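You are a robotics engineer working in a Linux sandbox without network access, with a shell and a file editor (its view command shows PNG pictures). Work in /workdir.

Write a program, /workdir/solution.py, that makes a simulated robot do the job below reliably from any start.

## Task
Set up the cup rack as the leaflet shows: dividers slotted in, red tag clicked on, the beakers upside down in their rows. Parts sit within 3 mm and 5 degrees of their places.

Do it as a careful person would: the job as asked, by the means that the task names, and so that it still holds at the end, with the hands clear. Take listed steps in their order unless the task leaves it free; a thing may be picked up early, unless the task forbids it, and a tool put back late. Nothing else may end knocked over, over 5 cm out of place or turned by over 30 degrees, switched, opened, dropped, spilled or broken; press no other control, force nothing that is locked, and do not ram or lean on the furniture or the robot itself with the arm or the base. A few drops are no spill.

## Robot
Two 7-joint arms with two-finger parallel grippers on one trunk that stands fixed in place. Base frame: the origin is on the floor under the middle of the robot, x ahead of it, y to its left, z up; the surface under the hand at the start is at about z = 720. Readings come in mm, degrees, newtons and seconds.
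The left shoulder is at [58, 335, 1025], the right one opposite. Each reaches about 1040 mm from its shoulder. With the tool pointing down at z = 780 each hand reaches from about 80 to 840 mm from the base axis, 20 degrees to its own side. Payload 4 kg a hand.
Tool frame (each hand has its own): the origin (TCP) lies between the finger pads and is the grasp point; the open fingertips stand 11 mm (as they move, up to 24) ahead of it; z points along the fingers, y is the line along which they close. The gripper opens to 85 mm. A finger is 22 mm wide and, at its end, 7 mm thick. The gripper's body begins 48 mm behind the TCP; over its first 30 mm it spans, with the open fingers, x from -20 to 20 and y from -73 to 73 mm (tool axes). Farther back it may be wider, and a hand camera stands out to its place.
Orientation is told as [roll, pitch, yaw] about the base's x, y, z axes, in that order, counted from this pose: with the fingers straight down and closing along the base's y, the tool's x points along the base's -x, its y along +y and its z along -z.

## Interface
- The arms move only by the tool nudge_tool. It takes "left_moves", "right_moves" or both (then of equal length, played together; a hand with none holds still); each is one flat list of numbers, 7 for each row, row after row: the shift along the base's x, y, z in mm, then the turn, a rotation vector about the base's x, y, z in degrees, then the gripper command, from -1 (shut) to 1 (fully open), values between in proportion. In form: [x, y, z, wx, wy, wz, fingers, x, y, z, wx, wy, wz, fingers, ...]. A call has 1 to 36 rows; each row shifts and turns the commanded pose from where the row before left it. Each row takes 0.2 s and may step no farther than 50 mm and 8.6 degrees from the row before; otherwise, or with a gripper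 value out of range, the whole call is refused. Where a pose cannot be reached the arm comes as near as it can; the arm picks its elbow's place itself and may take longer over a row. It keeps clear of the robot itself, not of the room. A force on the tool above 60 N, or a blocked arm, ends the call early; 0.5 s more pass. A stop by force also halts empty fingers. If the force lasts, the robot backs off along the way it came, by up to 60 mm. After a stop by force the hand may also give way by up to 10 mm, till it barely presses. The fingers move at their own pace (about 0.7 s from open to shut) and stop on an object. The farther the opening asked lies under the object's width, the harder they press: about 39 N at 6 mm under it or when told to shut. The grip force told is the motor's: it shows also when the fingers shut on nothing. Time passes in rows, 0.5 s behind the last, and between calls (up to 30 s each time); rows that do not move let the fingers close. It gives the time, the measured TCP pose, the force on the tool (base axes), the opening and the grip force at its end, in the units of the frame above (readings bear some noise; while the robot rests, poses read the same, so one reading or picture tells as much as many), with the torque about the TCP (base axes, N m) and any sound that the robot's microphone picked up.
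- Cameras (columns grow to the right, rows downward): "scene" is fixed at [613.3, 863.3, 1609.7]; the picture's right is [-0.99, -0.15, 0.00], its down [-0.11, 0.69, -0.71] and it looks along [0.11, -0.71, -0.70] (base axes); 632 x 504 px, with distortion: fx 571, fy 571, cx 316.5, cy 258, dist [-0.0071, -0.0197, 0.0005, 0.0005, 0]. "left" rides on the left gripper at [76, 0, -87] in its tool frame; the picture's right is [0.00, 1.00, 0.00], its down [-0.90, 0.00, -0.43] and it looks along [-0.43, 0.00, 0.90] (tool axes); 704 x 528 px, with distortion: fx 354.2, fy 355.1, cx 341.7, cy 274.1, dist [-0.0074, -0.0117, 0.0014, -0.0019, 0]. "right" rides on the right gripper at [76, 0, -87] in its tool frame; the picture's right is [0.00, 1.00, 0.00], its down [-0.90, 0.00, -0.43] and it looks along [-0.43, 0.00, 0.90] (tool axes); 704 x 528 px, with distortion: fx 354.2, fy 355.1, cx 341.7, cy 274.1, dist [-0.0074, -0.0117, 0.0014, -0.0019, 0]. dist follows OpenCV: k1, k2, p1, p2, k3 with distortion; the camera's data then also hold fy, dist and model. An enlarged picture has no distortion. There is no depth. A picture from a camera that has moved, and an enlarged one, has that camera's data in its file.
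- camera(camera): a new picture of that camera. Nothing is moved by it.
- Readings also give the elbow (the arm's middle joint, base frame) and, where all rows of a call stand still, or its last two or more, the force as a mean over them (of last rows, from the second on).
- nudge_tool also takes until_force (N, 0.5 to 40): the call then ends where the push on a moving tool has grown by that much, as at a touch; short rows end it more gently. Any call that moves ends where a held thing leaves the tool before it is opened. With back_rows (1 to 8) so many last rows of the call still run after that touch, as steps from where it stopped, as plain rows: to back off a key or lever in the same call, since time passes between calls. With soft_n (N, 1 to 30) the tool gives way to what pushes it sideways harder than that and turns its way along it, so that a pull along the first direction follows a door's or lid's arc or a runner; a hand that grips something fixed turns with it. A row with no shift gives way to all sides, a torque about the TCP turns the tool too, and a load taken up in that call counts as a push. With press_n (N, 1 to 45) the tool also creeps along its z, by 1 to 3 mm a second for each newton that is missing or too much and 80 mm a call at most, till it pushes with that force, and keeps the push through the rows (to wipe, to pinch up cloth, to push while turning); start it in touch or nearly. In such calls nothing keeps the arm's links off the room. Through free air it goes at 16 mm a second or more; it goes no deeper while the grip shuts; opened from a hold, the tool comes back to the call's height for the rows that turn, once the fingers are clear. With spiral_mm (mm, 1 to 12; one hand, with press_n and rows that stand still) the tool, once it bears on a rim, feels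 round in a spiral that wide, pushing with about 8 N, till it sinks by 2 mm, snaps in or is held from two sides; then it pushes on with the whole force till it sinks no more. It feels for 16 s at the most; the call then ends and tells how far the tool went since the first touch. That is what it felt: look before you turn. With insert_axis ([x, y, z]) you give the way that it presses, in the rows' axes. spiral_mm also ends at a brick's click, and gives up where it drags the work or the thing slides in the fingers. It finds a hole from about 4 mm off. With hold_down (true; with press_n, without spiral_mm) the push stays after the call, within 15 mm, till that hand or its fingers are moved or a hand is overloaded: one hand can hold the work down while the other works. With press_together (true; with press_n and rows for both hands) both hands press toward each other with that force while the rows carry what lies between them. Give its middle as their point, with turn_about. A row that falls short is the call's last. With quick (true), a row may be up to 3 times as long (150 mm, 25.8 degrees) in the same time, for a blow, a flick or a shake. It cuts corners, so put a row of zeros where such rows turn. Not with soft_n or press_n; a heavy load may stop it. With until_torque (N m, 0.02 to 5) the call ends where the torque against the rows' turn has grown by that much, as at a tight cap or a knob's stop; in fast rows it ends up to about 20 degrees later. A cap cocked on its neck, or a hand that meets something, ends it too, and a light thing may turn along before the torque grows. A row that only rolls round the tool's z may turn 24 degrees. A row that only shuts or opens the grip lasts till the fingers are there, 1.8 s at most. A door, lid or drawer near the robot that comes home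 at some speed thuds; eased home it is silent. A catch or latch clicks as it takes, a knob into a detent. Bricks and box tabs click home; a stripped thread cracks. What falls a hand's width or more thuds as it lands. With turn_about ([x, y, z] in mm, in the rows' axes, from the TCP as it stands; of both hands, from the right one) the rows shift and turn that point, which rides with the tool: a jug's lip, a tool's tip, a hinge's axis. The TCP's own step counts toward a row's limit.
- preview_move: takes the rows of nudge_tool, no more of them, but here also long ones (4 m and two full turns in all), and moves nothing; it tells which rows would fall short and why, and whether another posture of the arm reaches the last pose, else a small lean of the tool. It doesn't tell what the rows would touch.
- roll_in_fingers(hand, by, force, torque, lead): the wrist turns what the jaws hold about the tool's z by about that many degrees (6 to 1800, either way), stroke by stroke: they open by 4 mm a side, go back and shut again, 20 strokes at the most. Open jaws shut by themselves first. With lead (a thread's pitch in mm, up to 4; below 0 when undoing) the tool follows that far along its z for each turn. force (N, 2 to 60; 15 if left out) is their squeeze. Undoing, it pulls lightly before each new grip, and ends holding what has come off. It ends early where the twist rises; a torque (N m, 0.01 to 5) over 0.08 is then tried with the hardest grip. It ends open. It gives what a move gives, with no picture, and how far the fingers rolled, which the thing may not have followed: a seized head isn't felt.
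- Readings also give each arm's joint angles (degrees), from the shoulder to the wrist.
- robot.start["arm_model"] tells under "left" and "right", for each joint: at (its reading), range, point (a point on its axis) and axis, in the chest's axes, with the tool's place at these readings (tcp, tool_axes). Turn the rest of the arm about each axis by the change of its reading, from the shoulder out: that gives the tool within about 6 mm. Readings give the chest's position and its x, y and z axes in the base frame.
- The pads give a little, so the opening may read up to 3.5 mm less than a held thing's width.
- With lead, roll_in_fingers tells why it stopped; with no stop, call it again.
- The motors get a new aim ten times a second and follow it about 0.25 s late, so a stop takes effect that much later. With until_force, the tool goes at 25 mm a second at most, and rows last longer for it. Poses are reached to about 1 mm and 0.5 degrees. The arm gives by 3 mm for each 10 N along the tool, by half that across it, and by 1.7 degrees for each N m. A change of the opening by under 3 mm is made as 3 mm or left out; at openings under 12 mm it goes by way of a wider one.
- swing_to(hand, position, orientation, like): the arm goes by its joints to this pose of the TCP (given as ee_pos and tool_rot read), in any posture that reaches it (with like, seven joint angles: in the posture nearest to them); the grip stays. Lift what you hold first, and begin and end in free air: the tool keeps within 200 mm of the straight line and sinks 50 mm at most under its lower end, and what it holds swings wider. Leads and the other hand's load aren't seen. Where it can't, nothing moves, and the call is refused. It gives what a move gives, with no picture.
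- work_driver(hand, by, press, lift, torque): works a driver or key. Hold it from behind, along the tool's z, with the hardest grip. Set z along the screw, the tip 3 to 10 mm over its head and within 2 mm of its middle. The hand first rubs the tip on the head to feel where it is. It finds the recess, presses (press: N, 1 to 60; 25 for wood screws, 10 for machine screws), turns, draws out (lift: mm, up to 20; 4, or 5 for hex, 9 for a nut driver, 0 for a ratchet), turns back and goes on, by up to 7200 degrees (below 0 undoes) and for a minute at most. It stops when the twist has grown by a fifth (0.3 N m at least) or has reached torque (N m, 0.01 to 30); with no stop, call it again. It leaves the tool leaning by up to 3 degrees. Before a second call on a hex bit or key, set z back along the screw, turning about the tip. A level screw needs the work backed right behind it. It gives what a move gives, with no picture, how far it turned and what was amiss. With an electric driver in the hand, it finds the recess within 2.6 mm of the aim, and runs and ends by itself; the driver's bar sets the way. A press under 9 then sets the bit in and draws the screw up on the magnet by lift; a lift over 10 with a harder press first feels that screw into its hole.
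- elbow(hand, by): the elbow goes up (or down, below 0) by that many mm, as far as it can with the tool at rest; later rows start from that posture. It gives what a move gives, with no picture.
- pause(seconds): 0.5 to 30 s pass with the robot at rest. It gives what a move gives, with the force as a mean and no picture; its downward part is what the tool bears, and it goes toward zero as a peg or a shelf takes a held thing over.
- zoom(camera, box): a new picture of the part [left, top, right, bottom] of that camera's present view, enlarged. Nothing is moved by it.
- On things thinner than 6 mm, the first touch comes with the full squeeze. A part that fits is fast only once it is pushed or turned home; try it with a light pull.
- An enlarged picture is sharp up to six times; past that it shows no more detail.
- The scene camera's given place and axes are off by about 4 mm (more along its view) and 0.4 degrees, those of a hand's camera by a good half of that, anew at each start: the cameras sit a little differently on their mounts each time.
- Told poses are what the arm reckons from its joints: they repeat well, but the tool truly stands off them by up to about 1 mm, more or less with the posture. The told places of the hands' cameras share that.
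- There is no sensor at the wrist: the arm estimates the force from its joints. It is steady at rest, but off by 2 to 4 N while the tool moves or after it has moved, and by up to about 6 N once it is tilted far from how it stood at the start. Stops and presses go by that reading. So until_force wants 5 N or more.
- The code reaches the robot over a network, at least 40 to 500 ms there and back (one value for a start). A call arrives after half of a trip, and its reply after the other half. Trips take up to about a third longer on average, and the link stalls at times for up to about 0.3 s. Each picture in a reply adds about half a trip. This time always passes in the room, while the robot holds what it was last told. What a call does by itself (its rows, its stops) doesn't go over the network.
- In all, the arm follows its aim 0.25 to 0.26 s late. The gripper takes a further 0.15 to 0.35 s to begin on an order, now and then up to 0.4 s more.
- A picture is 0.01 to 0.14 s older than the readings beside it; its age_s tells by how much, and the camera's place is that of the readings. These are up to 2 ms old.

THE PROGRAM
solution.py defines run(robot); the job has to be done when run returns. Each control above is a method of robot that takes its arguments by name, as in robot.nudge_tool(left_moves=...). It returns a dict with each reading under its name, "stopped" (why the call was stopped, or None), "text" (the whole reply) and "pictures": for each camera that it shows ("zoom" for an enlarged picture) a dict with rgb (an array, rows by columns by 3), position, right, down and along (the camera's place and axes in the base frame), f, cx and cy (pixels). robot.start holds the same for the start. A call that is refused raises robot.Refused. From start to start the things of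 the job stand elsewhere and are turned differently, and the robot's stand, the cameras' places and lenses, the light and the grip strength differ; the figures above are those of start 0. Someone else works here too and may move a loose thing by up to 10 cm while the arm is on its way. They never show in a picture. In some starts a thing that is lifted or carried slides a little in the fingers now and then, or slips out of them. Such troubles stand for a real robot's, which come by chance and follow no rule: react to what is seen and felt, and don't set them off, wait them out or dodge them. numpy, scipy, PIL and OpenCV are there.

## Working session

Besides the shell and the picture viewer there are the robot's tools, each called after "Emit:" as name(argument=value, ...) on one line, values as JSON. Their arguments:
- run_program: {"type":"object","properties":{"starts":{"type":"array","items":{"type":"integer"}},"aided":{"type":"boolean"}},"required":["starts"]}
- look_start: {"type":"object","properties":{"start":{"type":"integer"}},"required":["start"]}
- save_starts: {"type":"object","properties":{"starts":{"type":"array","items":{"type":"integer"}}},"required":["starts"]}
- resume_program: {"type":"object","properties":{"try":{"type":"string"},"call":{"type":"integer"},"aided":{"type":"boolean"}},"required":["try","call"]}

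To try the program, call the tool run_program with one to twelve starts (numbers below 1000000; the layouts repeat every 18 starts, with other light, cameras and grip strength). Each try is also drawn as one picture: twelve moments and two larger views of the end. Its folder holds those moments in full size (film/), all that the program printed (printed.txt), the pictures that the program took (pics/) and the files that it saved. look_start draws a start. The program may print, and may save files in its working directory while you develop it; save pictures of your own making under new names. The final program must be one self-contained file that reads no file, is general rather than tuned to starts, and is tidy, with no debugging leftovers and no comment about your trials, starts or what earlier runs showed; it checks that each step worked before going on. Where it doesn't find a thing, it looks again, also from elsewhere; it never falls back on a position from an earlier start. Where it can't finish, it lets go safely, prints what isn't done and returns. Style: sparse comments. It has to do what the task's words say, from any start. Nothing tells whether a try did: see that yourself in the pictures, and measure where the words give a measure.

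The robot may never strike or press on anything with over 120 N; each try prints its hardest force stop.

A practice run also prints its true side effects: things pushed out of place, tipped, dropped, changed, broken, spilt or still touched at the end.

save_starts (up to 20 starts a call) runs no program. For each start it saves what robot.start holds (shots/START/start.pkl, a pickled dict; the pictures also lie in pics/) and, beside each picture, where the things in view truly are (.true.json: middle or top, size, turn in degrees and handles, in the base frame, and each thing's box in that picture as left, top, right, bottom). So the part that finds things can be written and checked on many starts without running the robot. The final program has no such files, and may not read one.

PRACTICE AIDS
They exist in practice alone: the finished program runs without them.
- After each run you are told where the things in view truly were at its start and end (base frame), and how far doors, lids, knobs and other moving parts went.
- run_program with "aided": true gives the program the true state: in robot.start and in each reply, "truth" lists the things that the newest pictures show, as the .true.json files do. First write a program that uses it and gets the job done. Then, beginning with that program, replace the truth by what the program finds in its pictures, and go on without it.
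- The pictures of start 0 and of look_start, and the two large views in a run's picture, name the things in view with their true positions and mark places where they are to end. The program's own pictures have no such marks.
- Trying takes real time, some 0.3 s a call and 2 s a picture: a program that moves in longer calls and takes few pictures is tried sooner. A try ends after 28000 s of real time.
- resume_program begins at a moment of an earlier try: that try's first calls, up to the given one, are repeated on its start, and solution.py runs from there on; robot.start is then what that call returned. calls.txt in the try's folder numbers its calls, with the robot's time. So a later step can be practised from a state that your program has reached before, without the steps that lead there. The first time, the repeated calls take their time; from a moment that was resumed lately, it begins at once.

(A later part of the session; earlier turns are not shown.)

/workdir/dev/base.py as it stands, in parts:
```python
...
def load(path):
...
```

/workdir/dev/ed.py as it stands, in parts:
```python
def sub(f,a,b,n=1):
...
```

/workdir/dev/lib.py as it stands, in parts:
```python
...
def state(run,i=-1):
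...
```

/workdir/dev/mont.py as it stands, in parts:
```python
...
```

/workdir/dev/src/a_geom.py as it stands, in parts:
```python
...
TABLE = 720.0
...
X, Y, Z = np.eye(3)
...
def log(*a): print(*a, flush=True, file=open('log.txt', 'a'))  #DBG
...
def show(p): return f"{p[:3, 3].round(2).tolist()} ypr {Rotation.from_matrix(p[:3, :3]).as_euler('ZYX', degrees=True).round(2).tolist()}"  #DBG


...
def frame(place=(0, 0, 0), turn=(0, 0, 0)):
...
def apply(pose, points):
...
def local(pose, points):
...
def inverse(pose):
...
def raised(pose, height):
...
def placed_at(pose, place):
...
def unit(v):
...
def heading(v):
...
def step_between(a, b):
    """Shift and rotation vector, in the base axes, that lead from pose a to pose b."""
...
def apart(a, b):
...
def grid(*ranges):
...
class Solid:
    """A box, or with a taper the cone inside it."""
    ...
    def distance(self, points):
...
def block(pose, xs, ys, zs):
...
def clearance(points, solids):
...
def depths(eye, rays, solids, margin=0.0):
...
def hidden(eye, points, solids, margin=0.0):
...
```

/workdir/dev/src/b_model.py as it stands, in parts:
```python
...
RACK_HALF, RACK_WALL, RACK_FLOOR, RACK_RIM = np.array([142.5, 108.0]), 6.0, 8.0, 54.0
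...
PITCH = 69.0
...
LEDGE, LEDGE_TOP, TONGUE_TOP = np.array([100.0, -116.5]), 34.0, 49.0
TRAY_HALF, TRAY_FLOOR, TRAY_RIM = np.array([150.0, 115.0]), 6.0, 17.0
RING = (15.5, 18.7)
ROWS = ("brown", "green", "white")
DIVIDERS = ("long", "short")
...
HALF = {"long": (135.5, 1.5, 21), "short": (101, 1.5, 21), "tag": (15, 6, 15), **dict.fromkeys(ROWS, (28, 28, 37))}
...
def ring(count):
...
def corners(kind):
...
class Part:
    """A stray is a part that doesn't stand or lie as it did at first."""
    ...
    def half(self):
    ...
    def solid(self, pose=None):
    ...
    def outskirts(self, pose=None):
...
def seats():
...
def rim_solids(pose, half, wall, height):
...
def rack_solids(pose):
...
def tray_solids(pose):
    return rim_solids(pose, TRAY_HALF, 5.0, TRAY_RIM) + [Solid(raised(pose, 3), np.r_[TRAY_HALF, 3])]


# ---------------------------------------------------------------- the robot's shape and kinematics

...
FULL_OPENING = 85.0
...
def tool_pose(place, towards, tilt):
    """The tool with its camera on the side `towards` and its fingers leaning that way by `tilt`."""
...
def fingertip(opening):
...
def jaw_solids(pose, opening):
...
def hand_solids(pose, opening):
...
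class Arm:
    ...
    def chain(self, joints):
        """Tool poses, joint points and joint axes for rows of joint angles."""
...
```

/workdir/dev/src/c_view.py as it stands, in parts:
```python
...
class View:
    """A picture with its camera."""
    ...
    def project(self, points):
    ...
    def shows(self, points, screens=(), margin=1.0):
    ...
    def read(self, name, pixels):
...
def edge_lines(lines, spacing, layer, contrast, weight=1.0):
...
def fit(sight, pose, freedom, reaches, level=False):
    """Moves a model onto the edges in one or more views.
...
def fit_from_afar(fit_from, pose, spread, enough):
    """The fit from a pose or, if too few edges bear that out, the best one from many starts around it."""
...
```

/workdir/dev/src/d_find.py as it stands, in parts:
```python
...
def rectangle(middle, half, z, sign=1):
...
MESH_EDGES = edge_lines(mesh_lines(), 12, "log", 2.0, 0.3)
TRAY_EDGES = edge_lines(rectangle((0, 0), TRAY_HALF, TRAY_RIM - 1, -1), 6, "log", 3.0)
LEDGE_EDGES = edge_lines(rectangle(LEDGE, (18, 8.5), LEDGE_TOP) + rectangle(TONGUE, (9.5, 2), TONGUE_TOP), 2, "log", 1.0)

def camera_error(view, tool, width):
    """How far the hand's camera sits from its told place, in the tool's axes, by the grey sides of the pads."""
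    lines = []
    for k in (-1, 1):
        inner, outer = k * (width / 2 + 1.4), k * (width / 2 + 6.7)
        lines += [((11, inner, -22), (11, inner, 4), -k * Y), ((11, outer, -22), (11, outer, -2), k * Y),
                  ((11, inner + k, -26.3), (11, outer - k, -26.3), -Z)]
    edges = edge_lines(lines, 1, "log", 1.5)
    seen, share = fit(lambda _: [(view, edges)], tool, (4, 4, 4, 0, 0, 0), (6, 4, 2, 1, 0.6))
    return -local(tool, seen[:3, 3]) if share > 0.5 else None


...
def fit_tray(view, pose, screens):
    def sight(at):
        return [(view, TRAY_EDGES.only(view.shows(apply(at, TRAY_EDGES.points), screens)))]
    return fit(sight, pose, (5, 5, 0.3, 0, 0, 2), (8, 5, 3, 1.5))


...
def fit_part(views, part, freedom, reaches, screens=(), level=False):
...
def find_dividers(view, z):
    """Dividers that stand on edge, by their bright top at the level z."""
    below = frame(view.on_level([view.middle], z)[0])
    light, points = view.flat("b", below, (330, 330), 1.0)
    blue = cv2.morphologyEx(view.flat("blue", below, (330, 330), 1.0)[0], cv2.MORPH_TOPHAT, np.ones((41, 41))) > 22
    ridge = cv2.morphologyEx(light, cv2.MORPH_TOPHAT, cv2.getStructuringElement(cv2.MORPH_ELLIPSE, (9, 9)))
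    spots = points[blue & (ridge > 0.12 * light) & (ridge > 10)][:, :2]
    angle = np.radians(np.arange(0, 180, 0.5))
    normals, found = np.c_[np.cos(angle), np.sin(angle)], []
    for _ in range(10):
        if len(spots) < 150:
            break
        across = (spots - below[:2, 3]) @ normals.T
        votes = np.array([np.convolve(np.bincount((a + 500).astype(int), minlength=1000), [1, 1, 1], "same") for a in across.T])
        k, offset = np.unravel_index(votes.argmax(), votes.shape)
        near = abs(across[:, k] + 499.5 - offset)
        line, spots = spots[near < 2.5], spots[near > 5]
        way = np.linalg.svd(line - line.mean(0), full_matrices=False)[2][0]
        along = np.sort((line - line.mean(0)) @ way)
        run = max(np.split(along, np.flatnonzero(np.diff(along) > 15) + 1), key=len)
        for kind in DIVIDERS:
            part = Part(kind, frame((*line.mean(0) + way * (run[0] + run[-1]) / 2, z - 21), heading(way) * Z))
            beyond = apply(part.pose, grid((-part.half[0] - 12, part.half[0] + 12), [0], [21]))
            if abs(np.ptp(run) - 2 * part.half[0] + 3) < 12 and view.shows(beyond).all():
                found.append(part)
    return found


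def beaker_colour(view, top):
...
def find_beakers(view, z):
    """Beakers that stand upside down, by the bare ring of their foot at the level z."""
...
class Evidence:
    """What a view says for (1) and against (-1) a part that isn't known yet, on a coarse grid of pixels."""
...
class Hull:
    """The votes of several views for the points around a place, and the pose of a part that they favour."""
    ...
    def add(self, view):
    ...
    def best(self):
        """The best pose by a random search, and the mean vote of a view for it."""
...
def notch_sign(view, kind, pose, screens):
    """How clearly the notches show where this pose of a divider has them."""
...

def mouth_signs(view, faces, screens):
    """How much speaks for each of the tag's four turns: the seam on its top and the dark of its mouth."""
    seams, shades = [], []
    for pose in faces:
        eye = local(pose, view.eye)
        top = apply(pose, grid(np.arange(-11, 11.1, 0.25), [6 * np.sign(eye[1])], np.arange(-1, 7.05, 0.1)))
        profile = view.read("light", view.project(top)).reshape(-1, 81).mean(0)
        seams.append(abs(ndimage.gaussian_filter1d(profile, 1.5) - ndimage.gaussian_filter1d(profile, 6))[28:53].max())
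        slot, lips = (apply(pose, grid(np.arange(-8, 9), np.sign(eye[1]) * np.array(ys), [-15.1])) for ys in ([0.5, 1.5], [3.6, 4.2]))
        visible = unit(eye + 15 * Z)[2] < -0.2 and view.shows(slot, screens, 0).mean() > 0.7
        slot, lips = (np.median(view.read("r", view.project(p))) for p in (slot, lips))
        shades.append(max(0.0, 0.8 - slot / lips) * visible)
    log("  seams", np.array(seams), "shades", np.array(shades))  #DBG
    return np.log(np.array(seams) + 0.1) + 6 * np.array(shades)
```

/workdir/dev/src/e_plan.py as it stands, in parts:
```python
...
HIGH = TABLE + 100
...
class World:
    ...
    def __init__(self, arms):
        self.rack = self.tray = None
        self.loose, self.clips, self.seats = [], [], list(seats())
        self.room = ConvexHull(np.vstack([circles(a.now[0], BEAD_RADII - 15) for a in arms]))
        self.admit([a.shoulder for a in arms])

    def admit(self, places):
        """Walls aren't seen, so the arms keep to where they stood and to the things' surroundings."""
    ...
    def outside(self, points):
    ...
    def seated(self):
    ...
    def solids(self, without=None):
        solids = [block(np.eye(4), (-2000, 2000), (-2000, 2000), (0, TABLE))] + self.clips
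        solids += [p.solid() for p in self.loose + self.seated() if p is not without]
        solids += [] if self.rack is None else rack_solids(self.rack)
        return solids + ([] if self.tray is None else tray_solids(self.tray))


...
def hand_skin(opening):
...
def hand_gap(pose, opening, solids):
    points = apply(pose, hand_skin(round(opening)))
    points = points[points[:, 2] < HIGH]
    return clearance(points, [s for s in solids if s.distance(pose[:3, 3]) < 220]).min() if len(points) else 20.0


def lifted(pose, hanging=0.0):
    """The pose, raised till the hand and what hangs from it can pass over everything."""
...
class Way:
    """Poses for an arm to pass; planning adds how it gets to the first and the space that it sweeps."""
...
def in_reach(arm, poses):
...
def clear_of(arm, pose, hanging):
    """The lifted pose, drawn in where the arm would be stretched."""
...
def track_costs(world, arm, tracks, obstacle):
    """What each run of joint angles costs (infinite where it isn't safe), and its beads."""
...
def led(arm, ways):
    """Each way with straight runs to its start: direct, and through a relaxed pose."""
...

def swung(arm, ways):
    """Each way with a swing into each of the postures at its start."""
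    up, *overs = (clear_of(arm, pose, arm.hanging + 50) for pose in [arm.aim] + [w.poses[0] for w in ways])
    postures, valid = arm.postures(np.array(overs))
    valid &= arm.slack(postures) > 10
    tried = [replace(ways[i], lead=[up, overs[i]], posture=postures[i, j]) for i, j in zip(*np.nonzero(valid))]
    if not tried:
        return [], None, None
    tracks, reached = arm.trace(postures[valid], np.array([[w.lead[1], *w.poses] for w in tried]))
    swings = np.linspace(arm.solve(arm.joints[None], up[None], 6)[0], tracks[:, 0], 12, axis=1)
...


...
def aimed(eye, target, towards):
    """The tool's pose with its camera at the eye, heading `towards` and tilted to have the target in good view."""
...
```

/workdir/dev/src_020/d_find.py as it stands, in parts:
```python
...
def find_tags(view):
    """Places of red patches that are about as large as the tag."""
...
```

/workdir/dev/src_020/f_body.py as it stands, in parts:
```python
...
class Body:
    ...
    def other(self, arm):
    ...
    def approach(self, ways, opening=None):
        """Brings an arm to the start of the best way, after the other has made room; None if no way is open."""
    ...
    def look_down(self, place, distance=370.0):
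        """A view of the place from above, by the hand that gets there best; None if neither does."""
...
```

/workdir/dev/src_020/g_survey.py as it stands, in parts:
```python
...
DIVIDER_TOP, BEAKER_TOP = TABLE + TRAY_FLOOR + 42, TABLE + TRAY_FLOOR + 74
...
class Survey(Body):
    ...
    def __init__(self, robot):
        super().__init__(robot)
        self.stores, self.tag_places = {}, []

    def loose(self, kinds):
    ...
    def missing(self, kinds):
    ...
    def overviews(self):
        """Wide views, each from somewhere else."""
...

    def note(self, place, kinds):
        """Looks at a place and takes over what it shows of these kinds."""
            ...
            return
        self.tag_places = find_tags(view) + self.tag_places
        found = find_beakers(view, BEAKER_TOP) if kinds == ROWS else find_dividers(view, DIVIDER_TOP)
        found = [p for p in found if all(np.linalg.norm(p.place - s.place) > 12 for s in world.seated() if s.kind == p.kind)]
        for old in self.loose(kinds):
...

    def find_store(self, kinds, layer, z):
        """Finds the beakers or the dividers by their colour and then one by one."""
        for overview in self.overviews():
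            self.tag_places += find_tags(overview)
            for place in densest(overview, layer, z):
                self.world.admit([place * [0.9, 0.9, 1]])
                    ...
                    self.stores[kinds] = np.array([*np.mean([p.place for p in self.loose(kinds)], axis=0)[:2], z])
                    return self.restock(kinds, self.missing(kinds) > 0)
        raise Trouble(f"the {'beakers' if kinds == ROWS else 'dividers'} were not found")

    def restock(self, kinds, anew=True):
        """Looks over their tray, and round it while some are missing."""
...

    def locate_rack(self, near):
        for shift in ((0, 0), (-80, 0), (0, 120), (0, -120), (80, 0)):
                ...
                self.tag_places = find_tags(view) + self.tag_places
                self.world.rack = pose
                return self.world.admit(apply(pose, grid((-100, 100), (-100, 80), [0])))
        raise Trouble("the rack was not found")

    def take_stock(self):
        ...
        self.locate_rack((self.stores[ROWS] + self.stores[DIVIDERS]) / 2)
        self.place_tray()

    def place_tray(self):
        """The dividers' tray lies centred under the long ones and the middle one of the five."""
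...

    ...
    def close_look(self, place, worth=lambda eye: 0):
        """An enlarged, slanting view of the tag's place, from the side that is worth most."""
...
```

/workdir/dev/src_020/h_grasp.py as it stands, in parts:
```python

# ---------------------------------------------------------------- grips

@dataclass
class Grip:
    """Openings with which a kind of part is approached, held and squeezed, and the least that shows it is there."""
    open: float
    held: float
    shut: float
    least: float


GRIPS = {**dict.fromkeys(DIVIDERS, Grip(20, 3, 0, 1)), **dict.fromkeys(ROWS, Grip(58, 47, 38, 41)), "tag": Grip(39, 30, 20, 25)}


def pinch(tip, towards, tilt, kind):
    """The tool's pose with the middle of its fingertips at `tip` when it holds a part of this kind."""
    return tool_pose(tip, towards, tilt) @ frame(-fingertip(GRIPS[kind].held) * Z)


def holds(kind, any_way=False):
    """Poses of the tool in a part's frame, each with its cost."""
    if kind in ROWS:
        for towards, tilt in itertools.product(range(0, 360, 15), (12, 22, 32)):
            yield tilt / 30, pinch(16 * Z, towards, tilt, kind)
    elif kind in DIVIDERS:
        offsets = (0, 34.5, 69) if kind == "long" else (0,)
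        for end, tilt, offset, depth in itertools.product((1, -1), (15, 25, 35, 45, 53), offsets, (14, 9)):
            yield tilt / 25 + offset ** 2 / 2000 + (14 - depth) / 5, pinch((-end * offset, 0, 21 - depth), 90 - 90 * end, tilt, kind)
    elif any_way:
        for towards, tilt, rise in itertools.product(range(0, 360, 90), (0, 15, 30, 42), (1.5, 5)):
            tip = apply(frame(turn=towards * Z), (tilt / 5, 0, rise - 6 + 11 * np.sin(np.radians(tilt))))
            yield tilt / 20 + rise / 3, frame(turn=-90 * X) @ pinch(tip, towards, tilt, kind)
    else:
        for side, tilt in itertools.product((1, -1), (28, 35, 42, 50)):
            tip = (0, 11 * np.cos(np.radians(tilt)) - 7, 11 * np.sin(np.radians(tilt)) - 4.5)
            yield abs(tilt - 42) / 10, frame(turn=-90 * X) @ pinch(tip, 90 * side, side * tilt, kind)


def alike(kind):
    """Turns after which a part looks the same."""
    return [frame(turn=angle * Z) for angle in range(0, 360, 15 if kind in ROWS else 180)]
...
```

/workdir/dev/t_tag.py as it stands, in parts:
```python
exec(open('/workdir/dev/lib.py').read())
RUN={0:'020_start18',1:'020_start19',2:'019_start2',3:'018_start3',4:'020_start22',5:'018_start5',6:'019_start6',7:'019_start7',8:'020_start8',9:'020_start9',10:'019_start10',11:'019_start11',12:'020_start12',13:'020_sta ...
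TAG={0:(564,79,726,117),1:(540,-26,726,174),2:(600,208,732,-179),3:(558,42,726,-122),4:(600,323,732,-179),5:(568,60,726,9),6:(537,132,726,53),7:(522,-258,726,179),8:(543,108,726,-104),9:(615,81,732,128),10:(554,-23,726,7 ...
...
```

View /tmp/o.png

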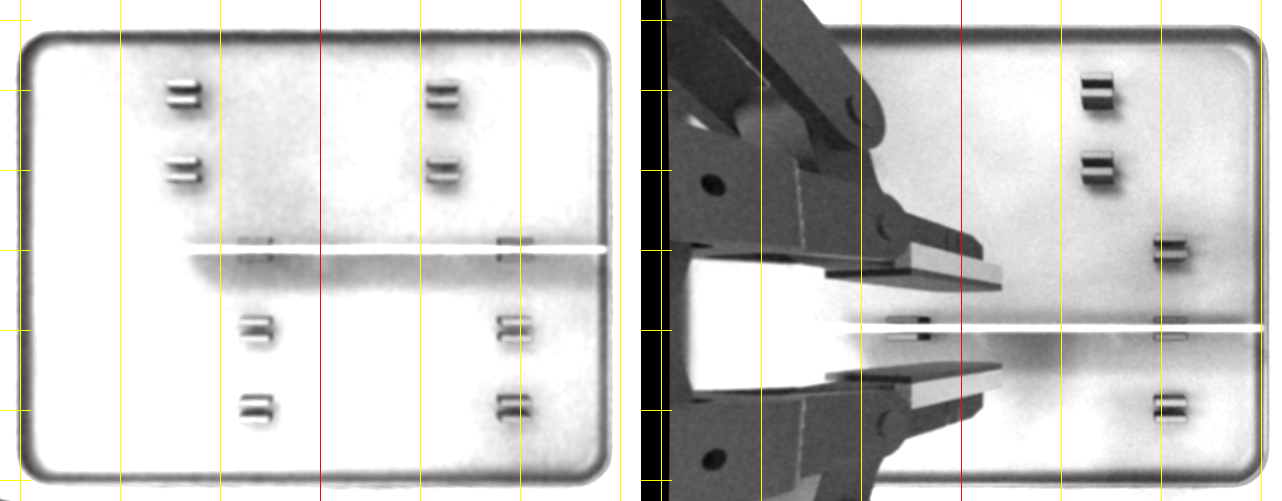

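```bash
cd /workdir && cat > /tmp/t.py <<'E'
exec(open('/workdir/dev/lib.py').read())
V=[(state(r,0).world.tray,View(load(f'runs/{r}/pics/{f}.png'))) for r,f in (('020_start16','120_left'),('020_start18','008_left'),('020_start17','105_left'),('020_start8','008_left'),('020_start22','040_left'),('020_start18','113_left'),('020_start13','091_left'),('020_start22','140_left'))]
for z in (14,17,20):
  for a in (145,146,147,148):
    out=[]
    for b in (110,111,112,113):
        TRAY_EDGES=edge_lines(rectangle((0,0),(a,b),z,-1),6,'log',3.0)
        out.append(np.mean([fit_tray(v,t,[])[1] for t,v in V]))
    print(z,a,np.round(out,2).tolist())
E
python3 /tmp/t.py
```

```text
14 145 [0.47, 0.5, 0.55, 0.65]
14 146 [0.48, 0.54, 0.58, 0.67]
14 147 [0.53, 0.57, 0.64, 0.72]
14 148 [0.56, 0.59, 0.66, 0.83]
17 145 [0.54, 0.57, 0.68, 0.68]
17 146 [0.56, 0.61, 0.74, 0.72]
17 147 [0.63, 0.65, 0.8, 0.76]
17 148 [0.63, 0.68, 0.76, 0.79]
20 145 [0.64, 0.69, 0.71, 0.6]
20 146 [0.71, 0.75, 0.74, 0.59]
20 147 [0.68, 0.7, 0.78, 0.64]
20 148 [0.65, 0.62, 0.71, 0.61]
```

```bash
cd /workdir && python3 - <<'E'
exec(open('dev/ed.py').read())
sub('b_model.py','np.array([150.0, 115.0]), 6.0, 17.0','np.array([147.5, 112.5]), 6.0, 17.0')
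sub('b_model.py','rim_solids(pose, TRAY_HALF, 5.0, TRAY_RIM)','rim_solids(pose, TRAY_HALF, 4.0, TRAY_RIM)')
sub('b_model.py','''# ---------------------------------------------------------------- the robot's shape''','''def clip_solids(divider):
    return [block(divider, (x - 8, x + 8), (-5.5, 5.5), (-21, -7)) for x in (-65, 65)]


# ---------------------------------------------------------------- the robot's shape''')
s=open('dev/src/d_find.py').read()
a=s.index('def mouth_signs(')
s=s[:a]+'''def mouth_sign(view, pose, screens):
    """How clearly the seam on the tag's face and the dark of its mouth show where this pose has them."""
    eye = local(pose, view.eye)
    face = apply(pose, grid(np.arange(-11, 11.1, 0.25), [6 * np.sign(eye[1])], np.arange(-1, 7.05, 0.1)))
    profile = view.read("light", view.project(face)).reshape(-1, 81).mean(0)
    seam = abs(ndimage.gaussian_filter1d(profile, 1.5) - ndimage.gaussian_filter1d(profile, 6))[28:53].max()
    slot, lips = (apply(pose, grid(np.arange(-8, 9), np.sign(eye[1]) * np.array(ys), [-15.1])) for ys in ([0.5, 1.5], [3.6, 4.2]))
    visible = unit(eye + 15 * Z)[2] < -0.2 and view.shows(slot, screens, 0).mean() > 0.7
    slot, lips = (np.median(view.read("r", view.project(p))) for p in (slot, lips))
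    return np.log(seam + 0.1) * (abs(unit(eye)[1]) > 0.35) + 6 * max(0.0, 0.8 - slot / lips) * visible


def judge(views, part, screens):
    """The part fitted to the views, how well they bear its outline out, and how much speaks for its way round."""
    levers = np.sqrt((part.half ** 2).sum() - part.half ** 2)
    part = replace(part, pose=fit_part(views, part, (4, 4, 4, *np.degrees(3 / levers)), (6, 4, 3), screens)[0])
    shares, sign = [], 0.0
    for view in views:
        pose, share = fit_part([view], part, (2, 2, 2, *np.degrees(0.5 / levers)), (3, 2), screens)
        shares.append(share)
        if part.kind in ROWS:
            sign += 6 * share
        else:
            sign += mouth_sign(view, pose, screens) if part.kind == "tag" else notch_sign(view, part.kind, pose, screens)
    return part, np.mean(np.sort(shares)[-2:]), sign
'''
s=s.replace('''            if abs(np.ptp(run) - 2 * part.half[0] + 3) < 12 and view.shows(beyond).all():
                found.append(part)
    return found''','''            if abs(np.ptp(run) - 2 * part.half[0] + 3) < 12 and view.shows(beyond).all():
                found.append(part)
    fits = [fit_part([view], p, STANDING, (4, 3), [q.solid() for q in found if q is not p], level=True) for p in found]
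    log("  divider shares", [round(f[1], 2) for f in fits])  #DBG
    return [Part(p.kind, pose) for p, (pose, share) in zip(found, fits) if share > 0.6]''')
s=s.replace('''TRAY_EDGES =''','''# Expected errors along and about the base's axes of a thing that stands on a known level.
STANDING = (4, 4, 0.3, 0, 0, 2)
TRAY_EDGES =''')
s=s.replace('''    return fit(sight, pose, (5, 5, 0.3, 0, 0, 2), (8, 5, 3, 1.5))''','''    return fit(sight, pose, STANDING, (8, 5, 3, 2))''')
a=s.index('# Expected errors along and about the base'); b=s.index('TRAY_EDGES =')
blk=s[a:b]; s=s[:a]+s[b:]
s=s.replace('\n\n\ndef camera_error','\n'+blk+'\n\ndef camera_error')
open('dev/src/d_find.py','w').write(s)

sub('e_plan.py','''        self.rack = self.tray = None
        self.loose, self.clips, self.seats = [], [], list(seats())''','''        self.rack, self.trays, self.clips = None, {}, []
        self.loose, self.seats, self.tried = [], list(seats()), []''')
sub('e_plan.py','''        solids += [] if self.rack is None else rack_solids(self.rack)
        return solids + ([] if self.tray is None else tray_solids(self.tray))
''','''        solids += [s for tray in self.trays.values() for s in tray_solids(tray)]
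        return solids + ([] if self.rack is None else rack_solids(self.rack))

    def afield(self, place):
        """How far the place is from the rack and the trays."""
        floors = [Solid(pose, np.r_[TRAY_HALF, 200]) for pose in self.trays.values()]
        return clearance(place, floors + [Solid(self.rack, np.r_[RACK_HALF, 200])])

    def settled(self, part):
        """A part as it was seen, put level and onto the ground where it nearly lies so."""
        axis = abs(part.pose[2, :3]).argmax()
        up = part.pose[:3, axis] * np.sign(part.pose[2, axis])
        ground = part.place[2] - depths(part.place, -Z[None], self.solids())[0]
        level = placed_at(frame(turn=np.degrees(np.cross(up, Z))) @ part.pose, part.place)
        drop = part.place[2] - part.half[axis] - ground
        if abs(part.outskirts(level) - part.outskirts()).max() < 2.7 and abs(drop) < 4:
            regular = axis == 1 if part.kind == "tag" else level[2, 2] > 0.9
            return Part(part.kind, raised(level, -drop), not regular)
        return replace(part, pose=raised(part.pose, max(0.0, ground - part.outskirts()[:, 2].min()) * (ground < TABLE + 10)))
''')
sub('e_plan.py','''    points = points[points[:, 2] < HIGH]
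    return clearance(points, [s for s in solids if s.distance(pose[:3, 3]) < 220]).min() if len(points) else 20.0''',
'''    points = points[points[:, 2] < HIGH + 20]
    near = [s for s in solids if len(points) and s.distance(points[::17]).min() < 25]
    return clearance(points, near).min() if near else 20.0''')
sub('e_plan.py','''def swung(arm, ways):''','''def ease(world, arm, other, poses):
    """What it costs the arm to get to each of the poses."""
    _, tracks, reached = led(arm, [Way(arm, [pose]) for pose in poses])
    return np.where(reached, track_costs(world, arm, tracks, other.now)[0], np.inf).reshape(-1, 2).min(1)


def swung(arm, ways):''')

s=open('dev/src/g_survey.py').read()
s=s.replace('''        self.stores, self.tag_places = {}, []
''','''        self.stores, self.hints = {}, {kind: [] for kind in HALF}
''')
a=s.index('    def note(self'); b=s.index('    def find_store(')
s=s[:a]+'''    def note_tag(self, view):
        self.hints["tag"] = Evidence(view, "tag", self.world).places() + self.hints["tag"]

    def note(self, place, kinds):
        """Looks at a place and takes over the parts of these kinds that stand there."""
        world, view = self.world, self.look_down(place)
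        if view is None:
            return
        found = find_beakers(view, BEAKER_TOP) if kinds == ROWS else find_dividers(view, DIVIDER_TOP)
        found = [p for p in found if all(np.linalg.norm(p.place - s.place) > 12 for s in world.seated() if s.kind == p.kind)]
        for old in self.loose(kinds):
            top = apply(old.pose, grid((-old.half[0] - 15, old.half[0] + 15), (-30, 30), [old.half[2]]))
            if old.stray or view.shows(top).all() or any(np.linalg.norm(old.place - new.place) < 20 for new in found):
                world.loose.remove(old)
        world.loose += found
        if found:
            world.admit(np.vstack([apply(p.pose, grid((-1, 1), [0], [0]) * max(0, p.half[0] - 40)) for p in found]))
        if found and world.rack is None:
            self.note_tray(view, kinds)
            self.note_tag(view)
        log("noted", [(p.kind, *p.place.round().astype(int).tolist()) for p in found])  #DBG

    def note_tray(self, view, kinds):
        """The tray lies about centred under its parts."""
        parts = self.loose(kinds)
        middle, size, yaw = cv2.minAreaRect(np.vstack([p.outskirts()[:, :2] for p in parts]).astype(np.float32))
        guess = frame((*middle, TABLE), (yaw + 90 * (size[1] > size[0])) * Z)
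        pose, share = fit_from_afar(lambda at: fit_tray(view, at, [p.solid() for p in parts]), guess, (25, 25, 0, 0, 0, 4), 0.6)
        log("  tray", show(guess), show(pose), share)  #DBG
        if share > 0.5:
            self.world.trays[kinds] = pose

'''+s[b:]
s=s.replace('''            self.tag_places += find_tags(overview)
''','''            self.note_tag(overview)
''')
s=s.replace('''                    return self.restock(kinds, self.missing(kinds) > 0)''','''                    return self.restock(kinds)''')
a=s.index('    def restock('); b=s.index('    def locate_rack(')
s=s[:a]+'''    def restock(self, kinds):
        """Looks over their tray from one place after another while some are missing."""
        for shift in ((0, 0), (-90, 0), (0, 120), (90, 0), (0, -90)):
            place = self.stores[kinds] + [*shift, 0]
            if self.missing(kinds) > 0 and self.world.outside(place) < 0:
                self.note(place, kinds)

'''+s[b:]
s=s.replace('''                self.tag_places = find_tags(view) + self.tag_places
                self.world.rack = pose
''','''                self.world.rack = pose
                self.note_tag(view)
''')
s=s.replace('''        self.place_tray()
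''','')
a=s.index('    def place_tray(')
s=s[:a]+'''    def close_look(self, points, eyes):
        """An enlarged, slanting view of the points, from a side that is open and away from these eyes."""
        place, size = points.mean(0), np.ptp(points, axis=0).max()
        ways = []
        for arm in self.arms:
            solids = self.world.solids() + self.other(arm).solids()
            for azimuth, slant in itertools.product(range(0, 360, 30), (15, 30, 45)):
                eye = place - (210 + 0.4 * size) * tool_pose(place, azimuth, slant)[:3, 2]
                novelty = min([np.linalg.norm(unit(eye - place) - unit(e - place)) for e in eyes], default=0)
                cost = 8 * hidden(eye, points + 2 * Z, solids).mean() - 7 * min(novelty, 0.9) + slant / 60
                for turn in (-45, 0, 45):
                    pose = aimed(eye, place, heading(place - arm.shoulder) + turn)
                    ways.append(Way(arm, [pose], cost + abs(turn) / 45 + 8 * hidden(eye, points, jaw_solids(pose, FULL_OPENING)).mean()))
        way = self.approach(ways, FULL_OPENING)
        return way and self.view(way.arm, place + (points - place) * (1 + 30 / size))

    def study(self, kind, place):
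        """The part of this kind that lies near the place in any way; None if there is none."""
        hull, screens = Hull(self.world, kind, place), self.world.solids()[1:]
        points = place + grid((-1, 0, 1), (-1, 0, 1), [0]) * (0.8 * max(HALF[kind]) + 20)
        turns = [frame(turn=90 * k * Y) for k in range(4)] if kind == "tag" else [np.eye(4), frame(turn=180 * X)]
        part, share = None, 0.0
        for look in range(4):
            view = self.close_look(points, [v.eye for v in hull.views])
            if view is None:
                break
            hull.add(view)
            pose, vote = hull.best()
            log("  study", kind, show(pose), f"vote {vote:.2f} eye", view.eye)  #DBG
            if vote < 0.12:
                return None
            points = Part(kind, pose).solid().skin(max(HALF[kind]) / 2)
            if look:
                verdicts = sorted((judge(hull.views, Part(kind, pose @ turn, True), screens) for turn in turns), key=lambda v: -v[2])
                part, share, sign = verdicts[0]
                log("    ", show(part.pose), [(round(v[1], 2), round(v[2], 1)) for v in verdicts])  #DBG
                if share > 0.7 and sign > verdicts[1][2] + 1.3 and (look > 1 or not self.world.settled(part).stray):
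                    break
        return self.world.settled(part) if share > 0.45 else None

    def sightings(self, kind):
        """Where something of this kind's colour was last seen, and then where it is seen anew."""
        world = self.world
        yield from [p for p in self.hints[kind] if world.afield(p) < 150][:1]
        spots = list(apply(world.rack, [(0, -60, 0), (-200, -40, 0), (200, -40, 0), (0, 120, 0), (-330, 0, 0), (330, 0, 0)]))
        spots = sorted((p for p in spots if world.outside(p) < 0), key=lambda p: np.linalg.norm(p - (self.hints[kind] + spots)[0]))
        for view in itertools.chain(map(self.look_down, spots), self.overviews()):
            yield from [p for p in Evidence(view, kind, world).places() if world.afield(p) < 150][:2] if view else []

    def find(self, kind):
        """Searches for a missing part; None if it isn't found."""
        for place in self.sightings(kind):
            part = self.study(kind, place)
            if part:
                log("found", kind, show(part.pose), "stray" * part.stray, "mouth", heading(-part.pose[:3, 2]))  #DBG
                self.world.admit([part.place])
                self.world.loose.append(part)
                self.hints[kind] = [part.place]
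                return part
        return None
'''
open('dev/src/g_survey.py','w').write(s)

open('dev/src/h_grasp.py','w').write('''

# ---------------------------------------------------------------- grips

@dataclass(eq=False)
class Hold:
    """The tool's pose in a part's frame, the part's width there, and how much wider the fingers come."""
    pose: np.ndarray
    width: float
    cost: float
    spare: float = 11.0

    @property
    def opening(self):
        return max(20.0, self.width + self.spare)

    @property
    def squeeze(self):
        return max(0.0, self.width - 10)


def pinch(tip, towards, tilt, width):
    """The tool's pose with the middle of its fingertips at `tip` when it is open by this width."""
    return tool_pose(tip, towards, tilt) @ frame(-fingertip(width) * Z)


def holds(kind):
    """The holds with which a part can be put into its seat."""
    if kind in ROWS:
        return [Hold(pinch(16 * Z, towards, tilt, 47), 47, tilt / 30) for towards, tilt in grid(range(0, 360, 15), (12, 22, 32))]
    if kind in DIVIDERS:
        choices = grid((1, -1), (15, 25, 35, 45, 53), (0, PITCH / 2, PITCH) if kind == "long" else (0, PITCH), (14, 9))
        return [Hold(pinch((-end * offset, 0, 21 - depth), 90 - 90 * end, tilt, 3), 3, tilt / 25 + offset ** 2 / 2000 + (14 - depth) / 5)
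                for end, tilt, offset, depth in choices]
    found = []
    for side, tilt in grid((1, -1), (28, 35, 42, 50)):
        tip = (0, 11 * np.cos(np.radians(tilt)) - 7, 11 * np.sin(np.radians(tilt)) - 4.5)
        found.append(Hold(frame(turn=-90 * X) @ pinch(tip, 90 * side, side * tilt, 30), 30, abs(tilt - 42) / 10, 9))
    return found


def tightness(pose, opening, solids):
    gap = hand_gap(pose, opening, solids)
    return np.inf if gap < 1.2 else 4 / gap


def backed(tool, by):
    """The tool drawn back along its pads, as nearly upwards as they allow."""
    _, y, z = tool[:3, :3].T
    return frame(by * unit(Z - y[2] * y - abs(y[2]) * z)) @ tool


def closings(part):
    """Lines in a part's frame along which fingers that come from above can close on it."""
    up = part.pose[2, :3]
    if part.kind in ROWS:
        lines = list(ring(12)[:6]) if abs(up[2]) > 0.87 else [unit(np.cross(Z, up))]
    elif part.kind in DIVIDERS:
        level = unit(np.cross(X, up))
        lines = [Y, Z] + [level] * bool(0.8 < abs(level[2]) < 0.995)
    else:
        lines = [X, Y, Z]
    return [line for line in lines if abs(line @ up) < 0.85]


def any_holds(part, solids, depths=(3, 6, 10, 14, 20), tilts=range(-45, 46, 15)):
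    """Holds for a part that lies anyhow: the best place for each direction of the tool and depth of its grip."""
    body, up, solids = part.solid(np.eye(4)), part.pose[2, :3], solids + [part.solid()]
    skin, middle = body.skin(2), -12 * Z * (part.kind in ROWS)
    for line in closings(part):
        flanks = [skin[body.distance(skin + 3 * k * line) > 2.9] for k in (-1, 1)]
        for y, tilt in itertools.product((line, -line), tilts):
            z, axes = unit(up @ y * y - up), frame(middle)
            axes[:3, :3] = np.c_[np.cross(y, z), y, z] @ frame(turn=tilt * Y)[:3, :3]
            sides = [local(axes, flank) for flank in flanks]
            span = np.vstack(sides)[:, 0]
            for depth in depths:
                options = []
                for slide in np.linspace(span.min() + 4, span.max() - 4, 7):
                    pads = [side[abs(side[:, 0] - slide) < 9] for side in sides]
                    if not all(map(len, pads)):
                        continue
                    tip = max(pad[:, 2].min() for pad in pads) + depth
                    held = np.vstack([pad[pad[:, 2] < tip] for pad in pads])
                    width = np.ptp(held[:, 1])
                    pose = axes @ frame((slide, held[:, 1].min() + width / 2, tip - fingertip(width)))
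                    cost = abs(tilt) / 25 + 6 / depth + (held.mean(0)[[0, 2]] ** 2).sum() / (6 * part.half.max() + 200)
                    for hold in (Hold(pose, width, cost, 13), Hold(pose, width, cost + 0.5, 6)):
                        tight = tightness(part.pose @ pose, hold.opening, solids)
                        if tight < np.inf and tightness(backed(part.pose @ pose, 20), hold.opening, solids) < np.inf:
                            options.append((hold.cost + tight, hold))
                            break
                if options:
                    yield min(options, key=lambda option: option[0])[1]


def alike(kind):
    """Turns after which a part looks the same."""
    return [frame(turn=angle * Z) for angle in range(0, 360, 15 if kind in ROWS else 180)]


def between(a, b, share=0.5, long_way=False):
    shift, turn = step_between(a, b)
    if long_way:
        turn = turn - 360 * unit(turn)
    return placed_at(frame(turn=share * turn) @ a, a[:3, 3] + share * shift)


def overhang(part, hold):
    """How far the part may hang below the fingers."""
    return np.linalg.norm(corners(part.kind) - hold.pose[:3, 3], axis=1).max() - 20 if part.stray else 2 * part.half[2]


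def aloft(arm, part, pose, hold):
    """The tool's pose when it holds the part high enough over `pose` to cross the rack's rim."""
    tool = raised(pose @ hold.pose, TABLE + RACK_RIM + 12 - (pose[2, 3] - part.half[2]))
    return clear_of(arm, tool, 0) if part.kind == "tag" else tool


def almost_there(part, goal):
    return np.linalg.norm(part.place - goal[:3, 3]) < 8 and part.pose[:3, 2] @ goal[:3, 2] > 0.99 and not part.stray


def hold_costs(world, part):
    """A function that tells what it costs an arm to have the part at a pose in a hold."""
    solids, known = world.solids(part), {}

    def cost_at(arm, pose, hold):
        tool = pose @ hold.pose
        facing = unit(tool[:2, 0]) @ unit(tool[:2, 3] - arm.shoulder[:2]) if part.kind in ROWS and pose[2, 2] > 0.99 else 1.0
        if facing < 0.6 or not in_reach(arm, [tool, raised(tool, 50)]):
            return np.inf
        key = tool.round(2).tobytes()
        if key not in known:
            known[key] = tightness(tool, hold.opening, solids)
        return known[key] + 3 * (1 - facing)

    return cost_at


def transfers(world, arms, part, goals, choices):
    """Ways that bring the part to one of the goals: over it, at it, aloft, halfway, over the goal, at the goal."""
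    cost_at, ways, spans = hold_costs(world, part), [], [np.linalg.norm(part.place - arm.shoulder) for arm in arms]
    for (arm, span), hold in itertools.product(zip(arms, spans), choices):
        grasp = part.pose @ hold.pose
        cost = hold.cost + cost_at(arm, part.pose, hold) + (span - min(spans)) / 60
        cost += 3 * sum(np.dot(apart(grasp, failed), (1, 0.5)) < 9 for failed in world.tried)
        for extra, goal in goals if cost < np.inf else []:
            total = cost + extra + cost_at(arm, goal, hold)
            if total == np.inf:
                continue
            up, over = aloft(arm, part, part.pose, hold), aloft(arm, part, goal, hold)
            if part.stray:
                up, halfway = (clear_of(arm, pose @ hold.pose, overhang(part, hold)) for pose in (part.pose, goal))
                routes = [(up, halfway, up if goal is part.pose else over)]
            elif almost_there(part, goal):
                routes = [(raised(grasp, 7), raised(grasp, 7), raised(goal @ hold.pose, 7))]
            else:
                halfways = [between(up, over, long_way=long) for long in (False, True)[:1 + (apart(up, over)[1] > 120)]]
                routes = [(up, lifted(halfway) if part.kind == "tag" else halfway, over) for halfway in halfways]
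            start = clear_of(arm, backed(grasp, 40), 0)
            ways += [Way(arm, [start, grasp, *route, goal @ hold.pose], total, (part, goal, hold)) for route in routes]
    return ways


def headroom(world, part, hold, poses):
    """How much higher than these poses the part has to be carried to pass everything."""
    solids = world.solids(part)
    points = np.vstack([apply(inverse(hold.pose), part.solid(np.eye(4)).skin(7)), hand_skin(round(hold.width))[::5]])
    swept = np.vstack([apply(between(a, b, t), points) for a, b in zip(poses, poses[1:]) for t in np.linspace(0, 1, 12)])
    swept = swept[swept[:, 2] < HIGH]
    return next((rise for rise in (0, 10, 20) if not len(swept) or clearance(swept + rise * Z, solids).min() > 7), 30)


def meeting(world, giver, taker, part, hold, goals):
    """The pose in the air at which a part is best handed over, and the taker's hold; None if there is none."""
    cost_at, options = hold_costs(world, replace(part, stray=False)), []
    giving = hand_solids(hold.pose, hold.opening)
    places = [between(world.rack, frame((450, 0, TABLE)), share)[:3, 3] for share in (0.25, 0.6, 1.0)]
    for taking in holds(part.kind):
        hand = apply(taking.pose, hand_skin(round(taking.opening + 12)))
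        if clearance(np.vstack([hand, hand - 30 * taking.pose[:3, 2]])[::3], giving).min() < 9:
            continue
        cost = taking.cost + min(6, *(cost_at(taker, goal, taking) for goal in goals))
        across = unit(taking.pose[:3, 2] - hold.pose[:3, 2])
        ahead = unit(taking.pose[:3, 2] + hold.pose[:3, 2] + 0.05 * np.cross(across, hold.pose[:3, 0] + hold.pose[:3, 1]))
        for place, pitch, yaw in itertools.product(places, range(0, 91, 30), (-30, 0, 30)):
            wanted = frame(turn=(yaw + heading(place)) * Z) @ frame(turn=-pitch * Y)
            pose = frame(place)
            pose[:3, :3] = Rotation.align_vectors([wanted[:3, 1] * np.sign(giver.shoulder[1]), -wanted[:3, 2]], [across, ahead])[0].as_matrix()
            tools = [pose @ hold.pose, pose @ taking.pose @ frame(-130 * Z), pose @ taking.pose]
            rise = lifted(tools[0], giver.hanging)[2, 3] - tools[0][2, 3]
            tools = [raised(tool, rise) for tool in tools]
            if in_reach(giver, tools[:1]) and in_reach(taker, tools[1:]):
                options.append((cost + abs(pitch - 30) / 60 + abs(yaw) / 60, raised(pose, rise), taking, tools))
    options = sorted(options, key=lambda option: option[0] + 3 * np.random.default_rng(len(options)).random())
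    options = options[:400:2]
    if not options:
        return None
    costs = [o[0] for o in options] + ease(world, giver, taker, [o[3][0] for o in options]) + ease(world, taker, giver, [o[3][1] for o in options])
    return options[costs.argmin()][1:3] if costs.min() < np.inf else None


def drags(world, arms, part):
    """Ways that draw a part by its top, with the fingers shut, to the nearest places where it can be gripped."""
    solids, skin, ways = world.solids(part), part.solid().skin(4), []
    room = min(clearance(skin, solids).min(), 0) - 2
    for far in (20, 40, 70, 100):
        for shift in far * ring(8) @ frame(turn=heading(part.pose[:3, part.kind in ROWS and 2]) * Z)[:3, :3].T:
            moved = replace(part, pose=frame(shift) @ part.pose)
            swept = np.vstack([skin + share * shift for share in np.linspace(0, 1, 6)])
            if world.afield(moved.place) > max(35, world.afield(part.place)) or clearance(swept, solids).min() < room:
                continue
            if not any(tightness(moved.pose @ h.pose, h.opening, solids) < 2.5 for h in any_holds(moved, solids, (3, 10), [0])):
                continue
            for ahead, arm, towards, tilt in itertools.product((0, 0.4), arms, range(0, 360, 45), (0, 20)):
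                spot = part.place + ahead * np.ptp(skin @ unit(shift)) / 2 * unit(shift)
                near = skin[np.linalg.norm((skin - spot)[:, :2], axis=1) < 10]
                touch = pinch((*spot[:2], near[:, 2].max(initial=TABLE) + 11 * np.sin(np.radians(tilt))), towards, tilt, 0)
                cost = max(tightness(frame(share * shift) @ touch, 0, solids) for share in (0, 0.5, 1)) + tilt / 20 - ahead
                if len(near) and cost < np.inf:
                    ways.append(Way(arm, [clear_of(arm, raised(touch, 40), 0), touch, frame(shift) @ touch], cost))
        if ways:
            break
    return ways
''')
E
```

```text
(no output)
```

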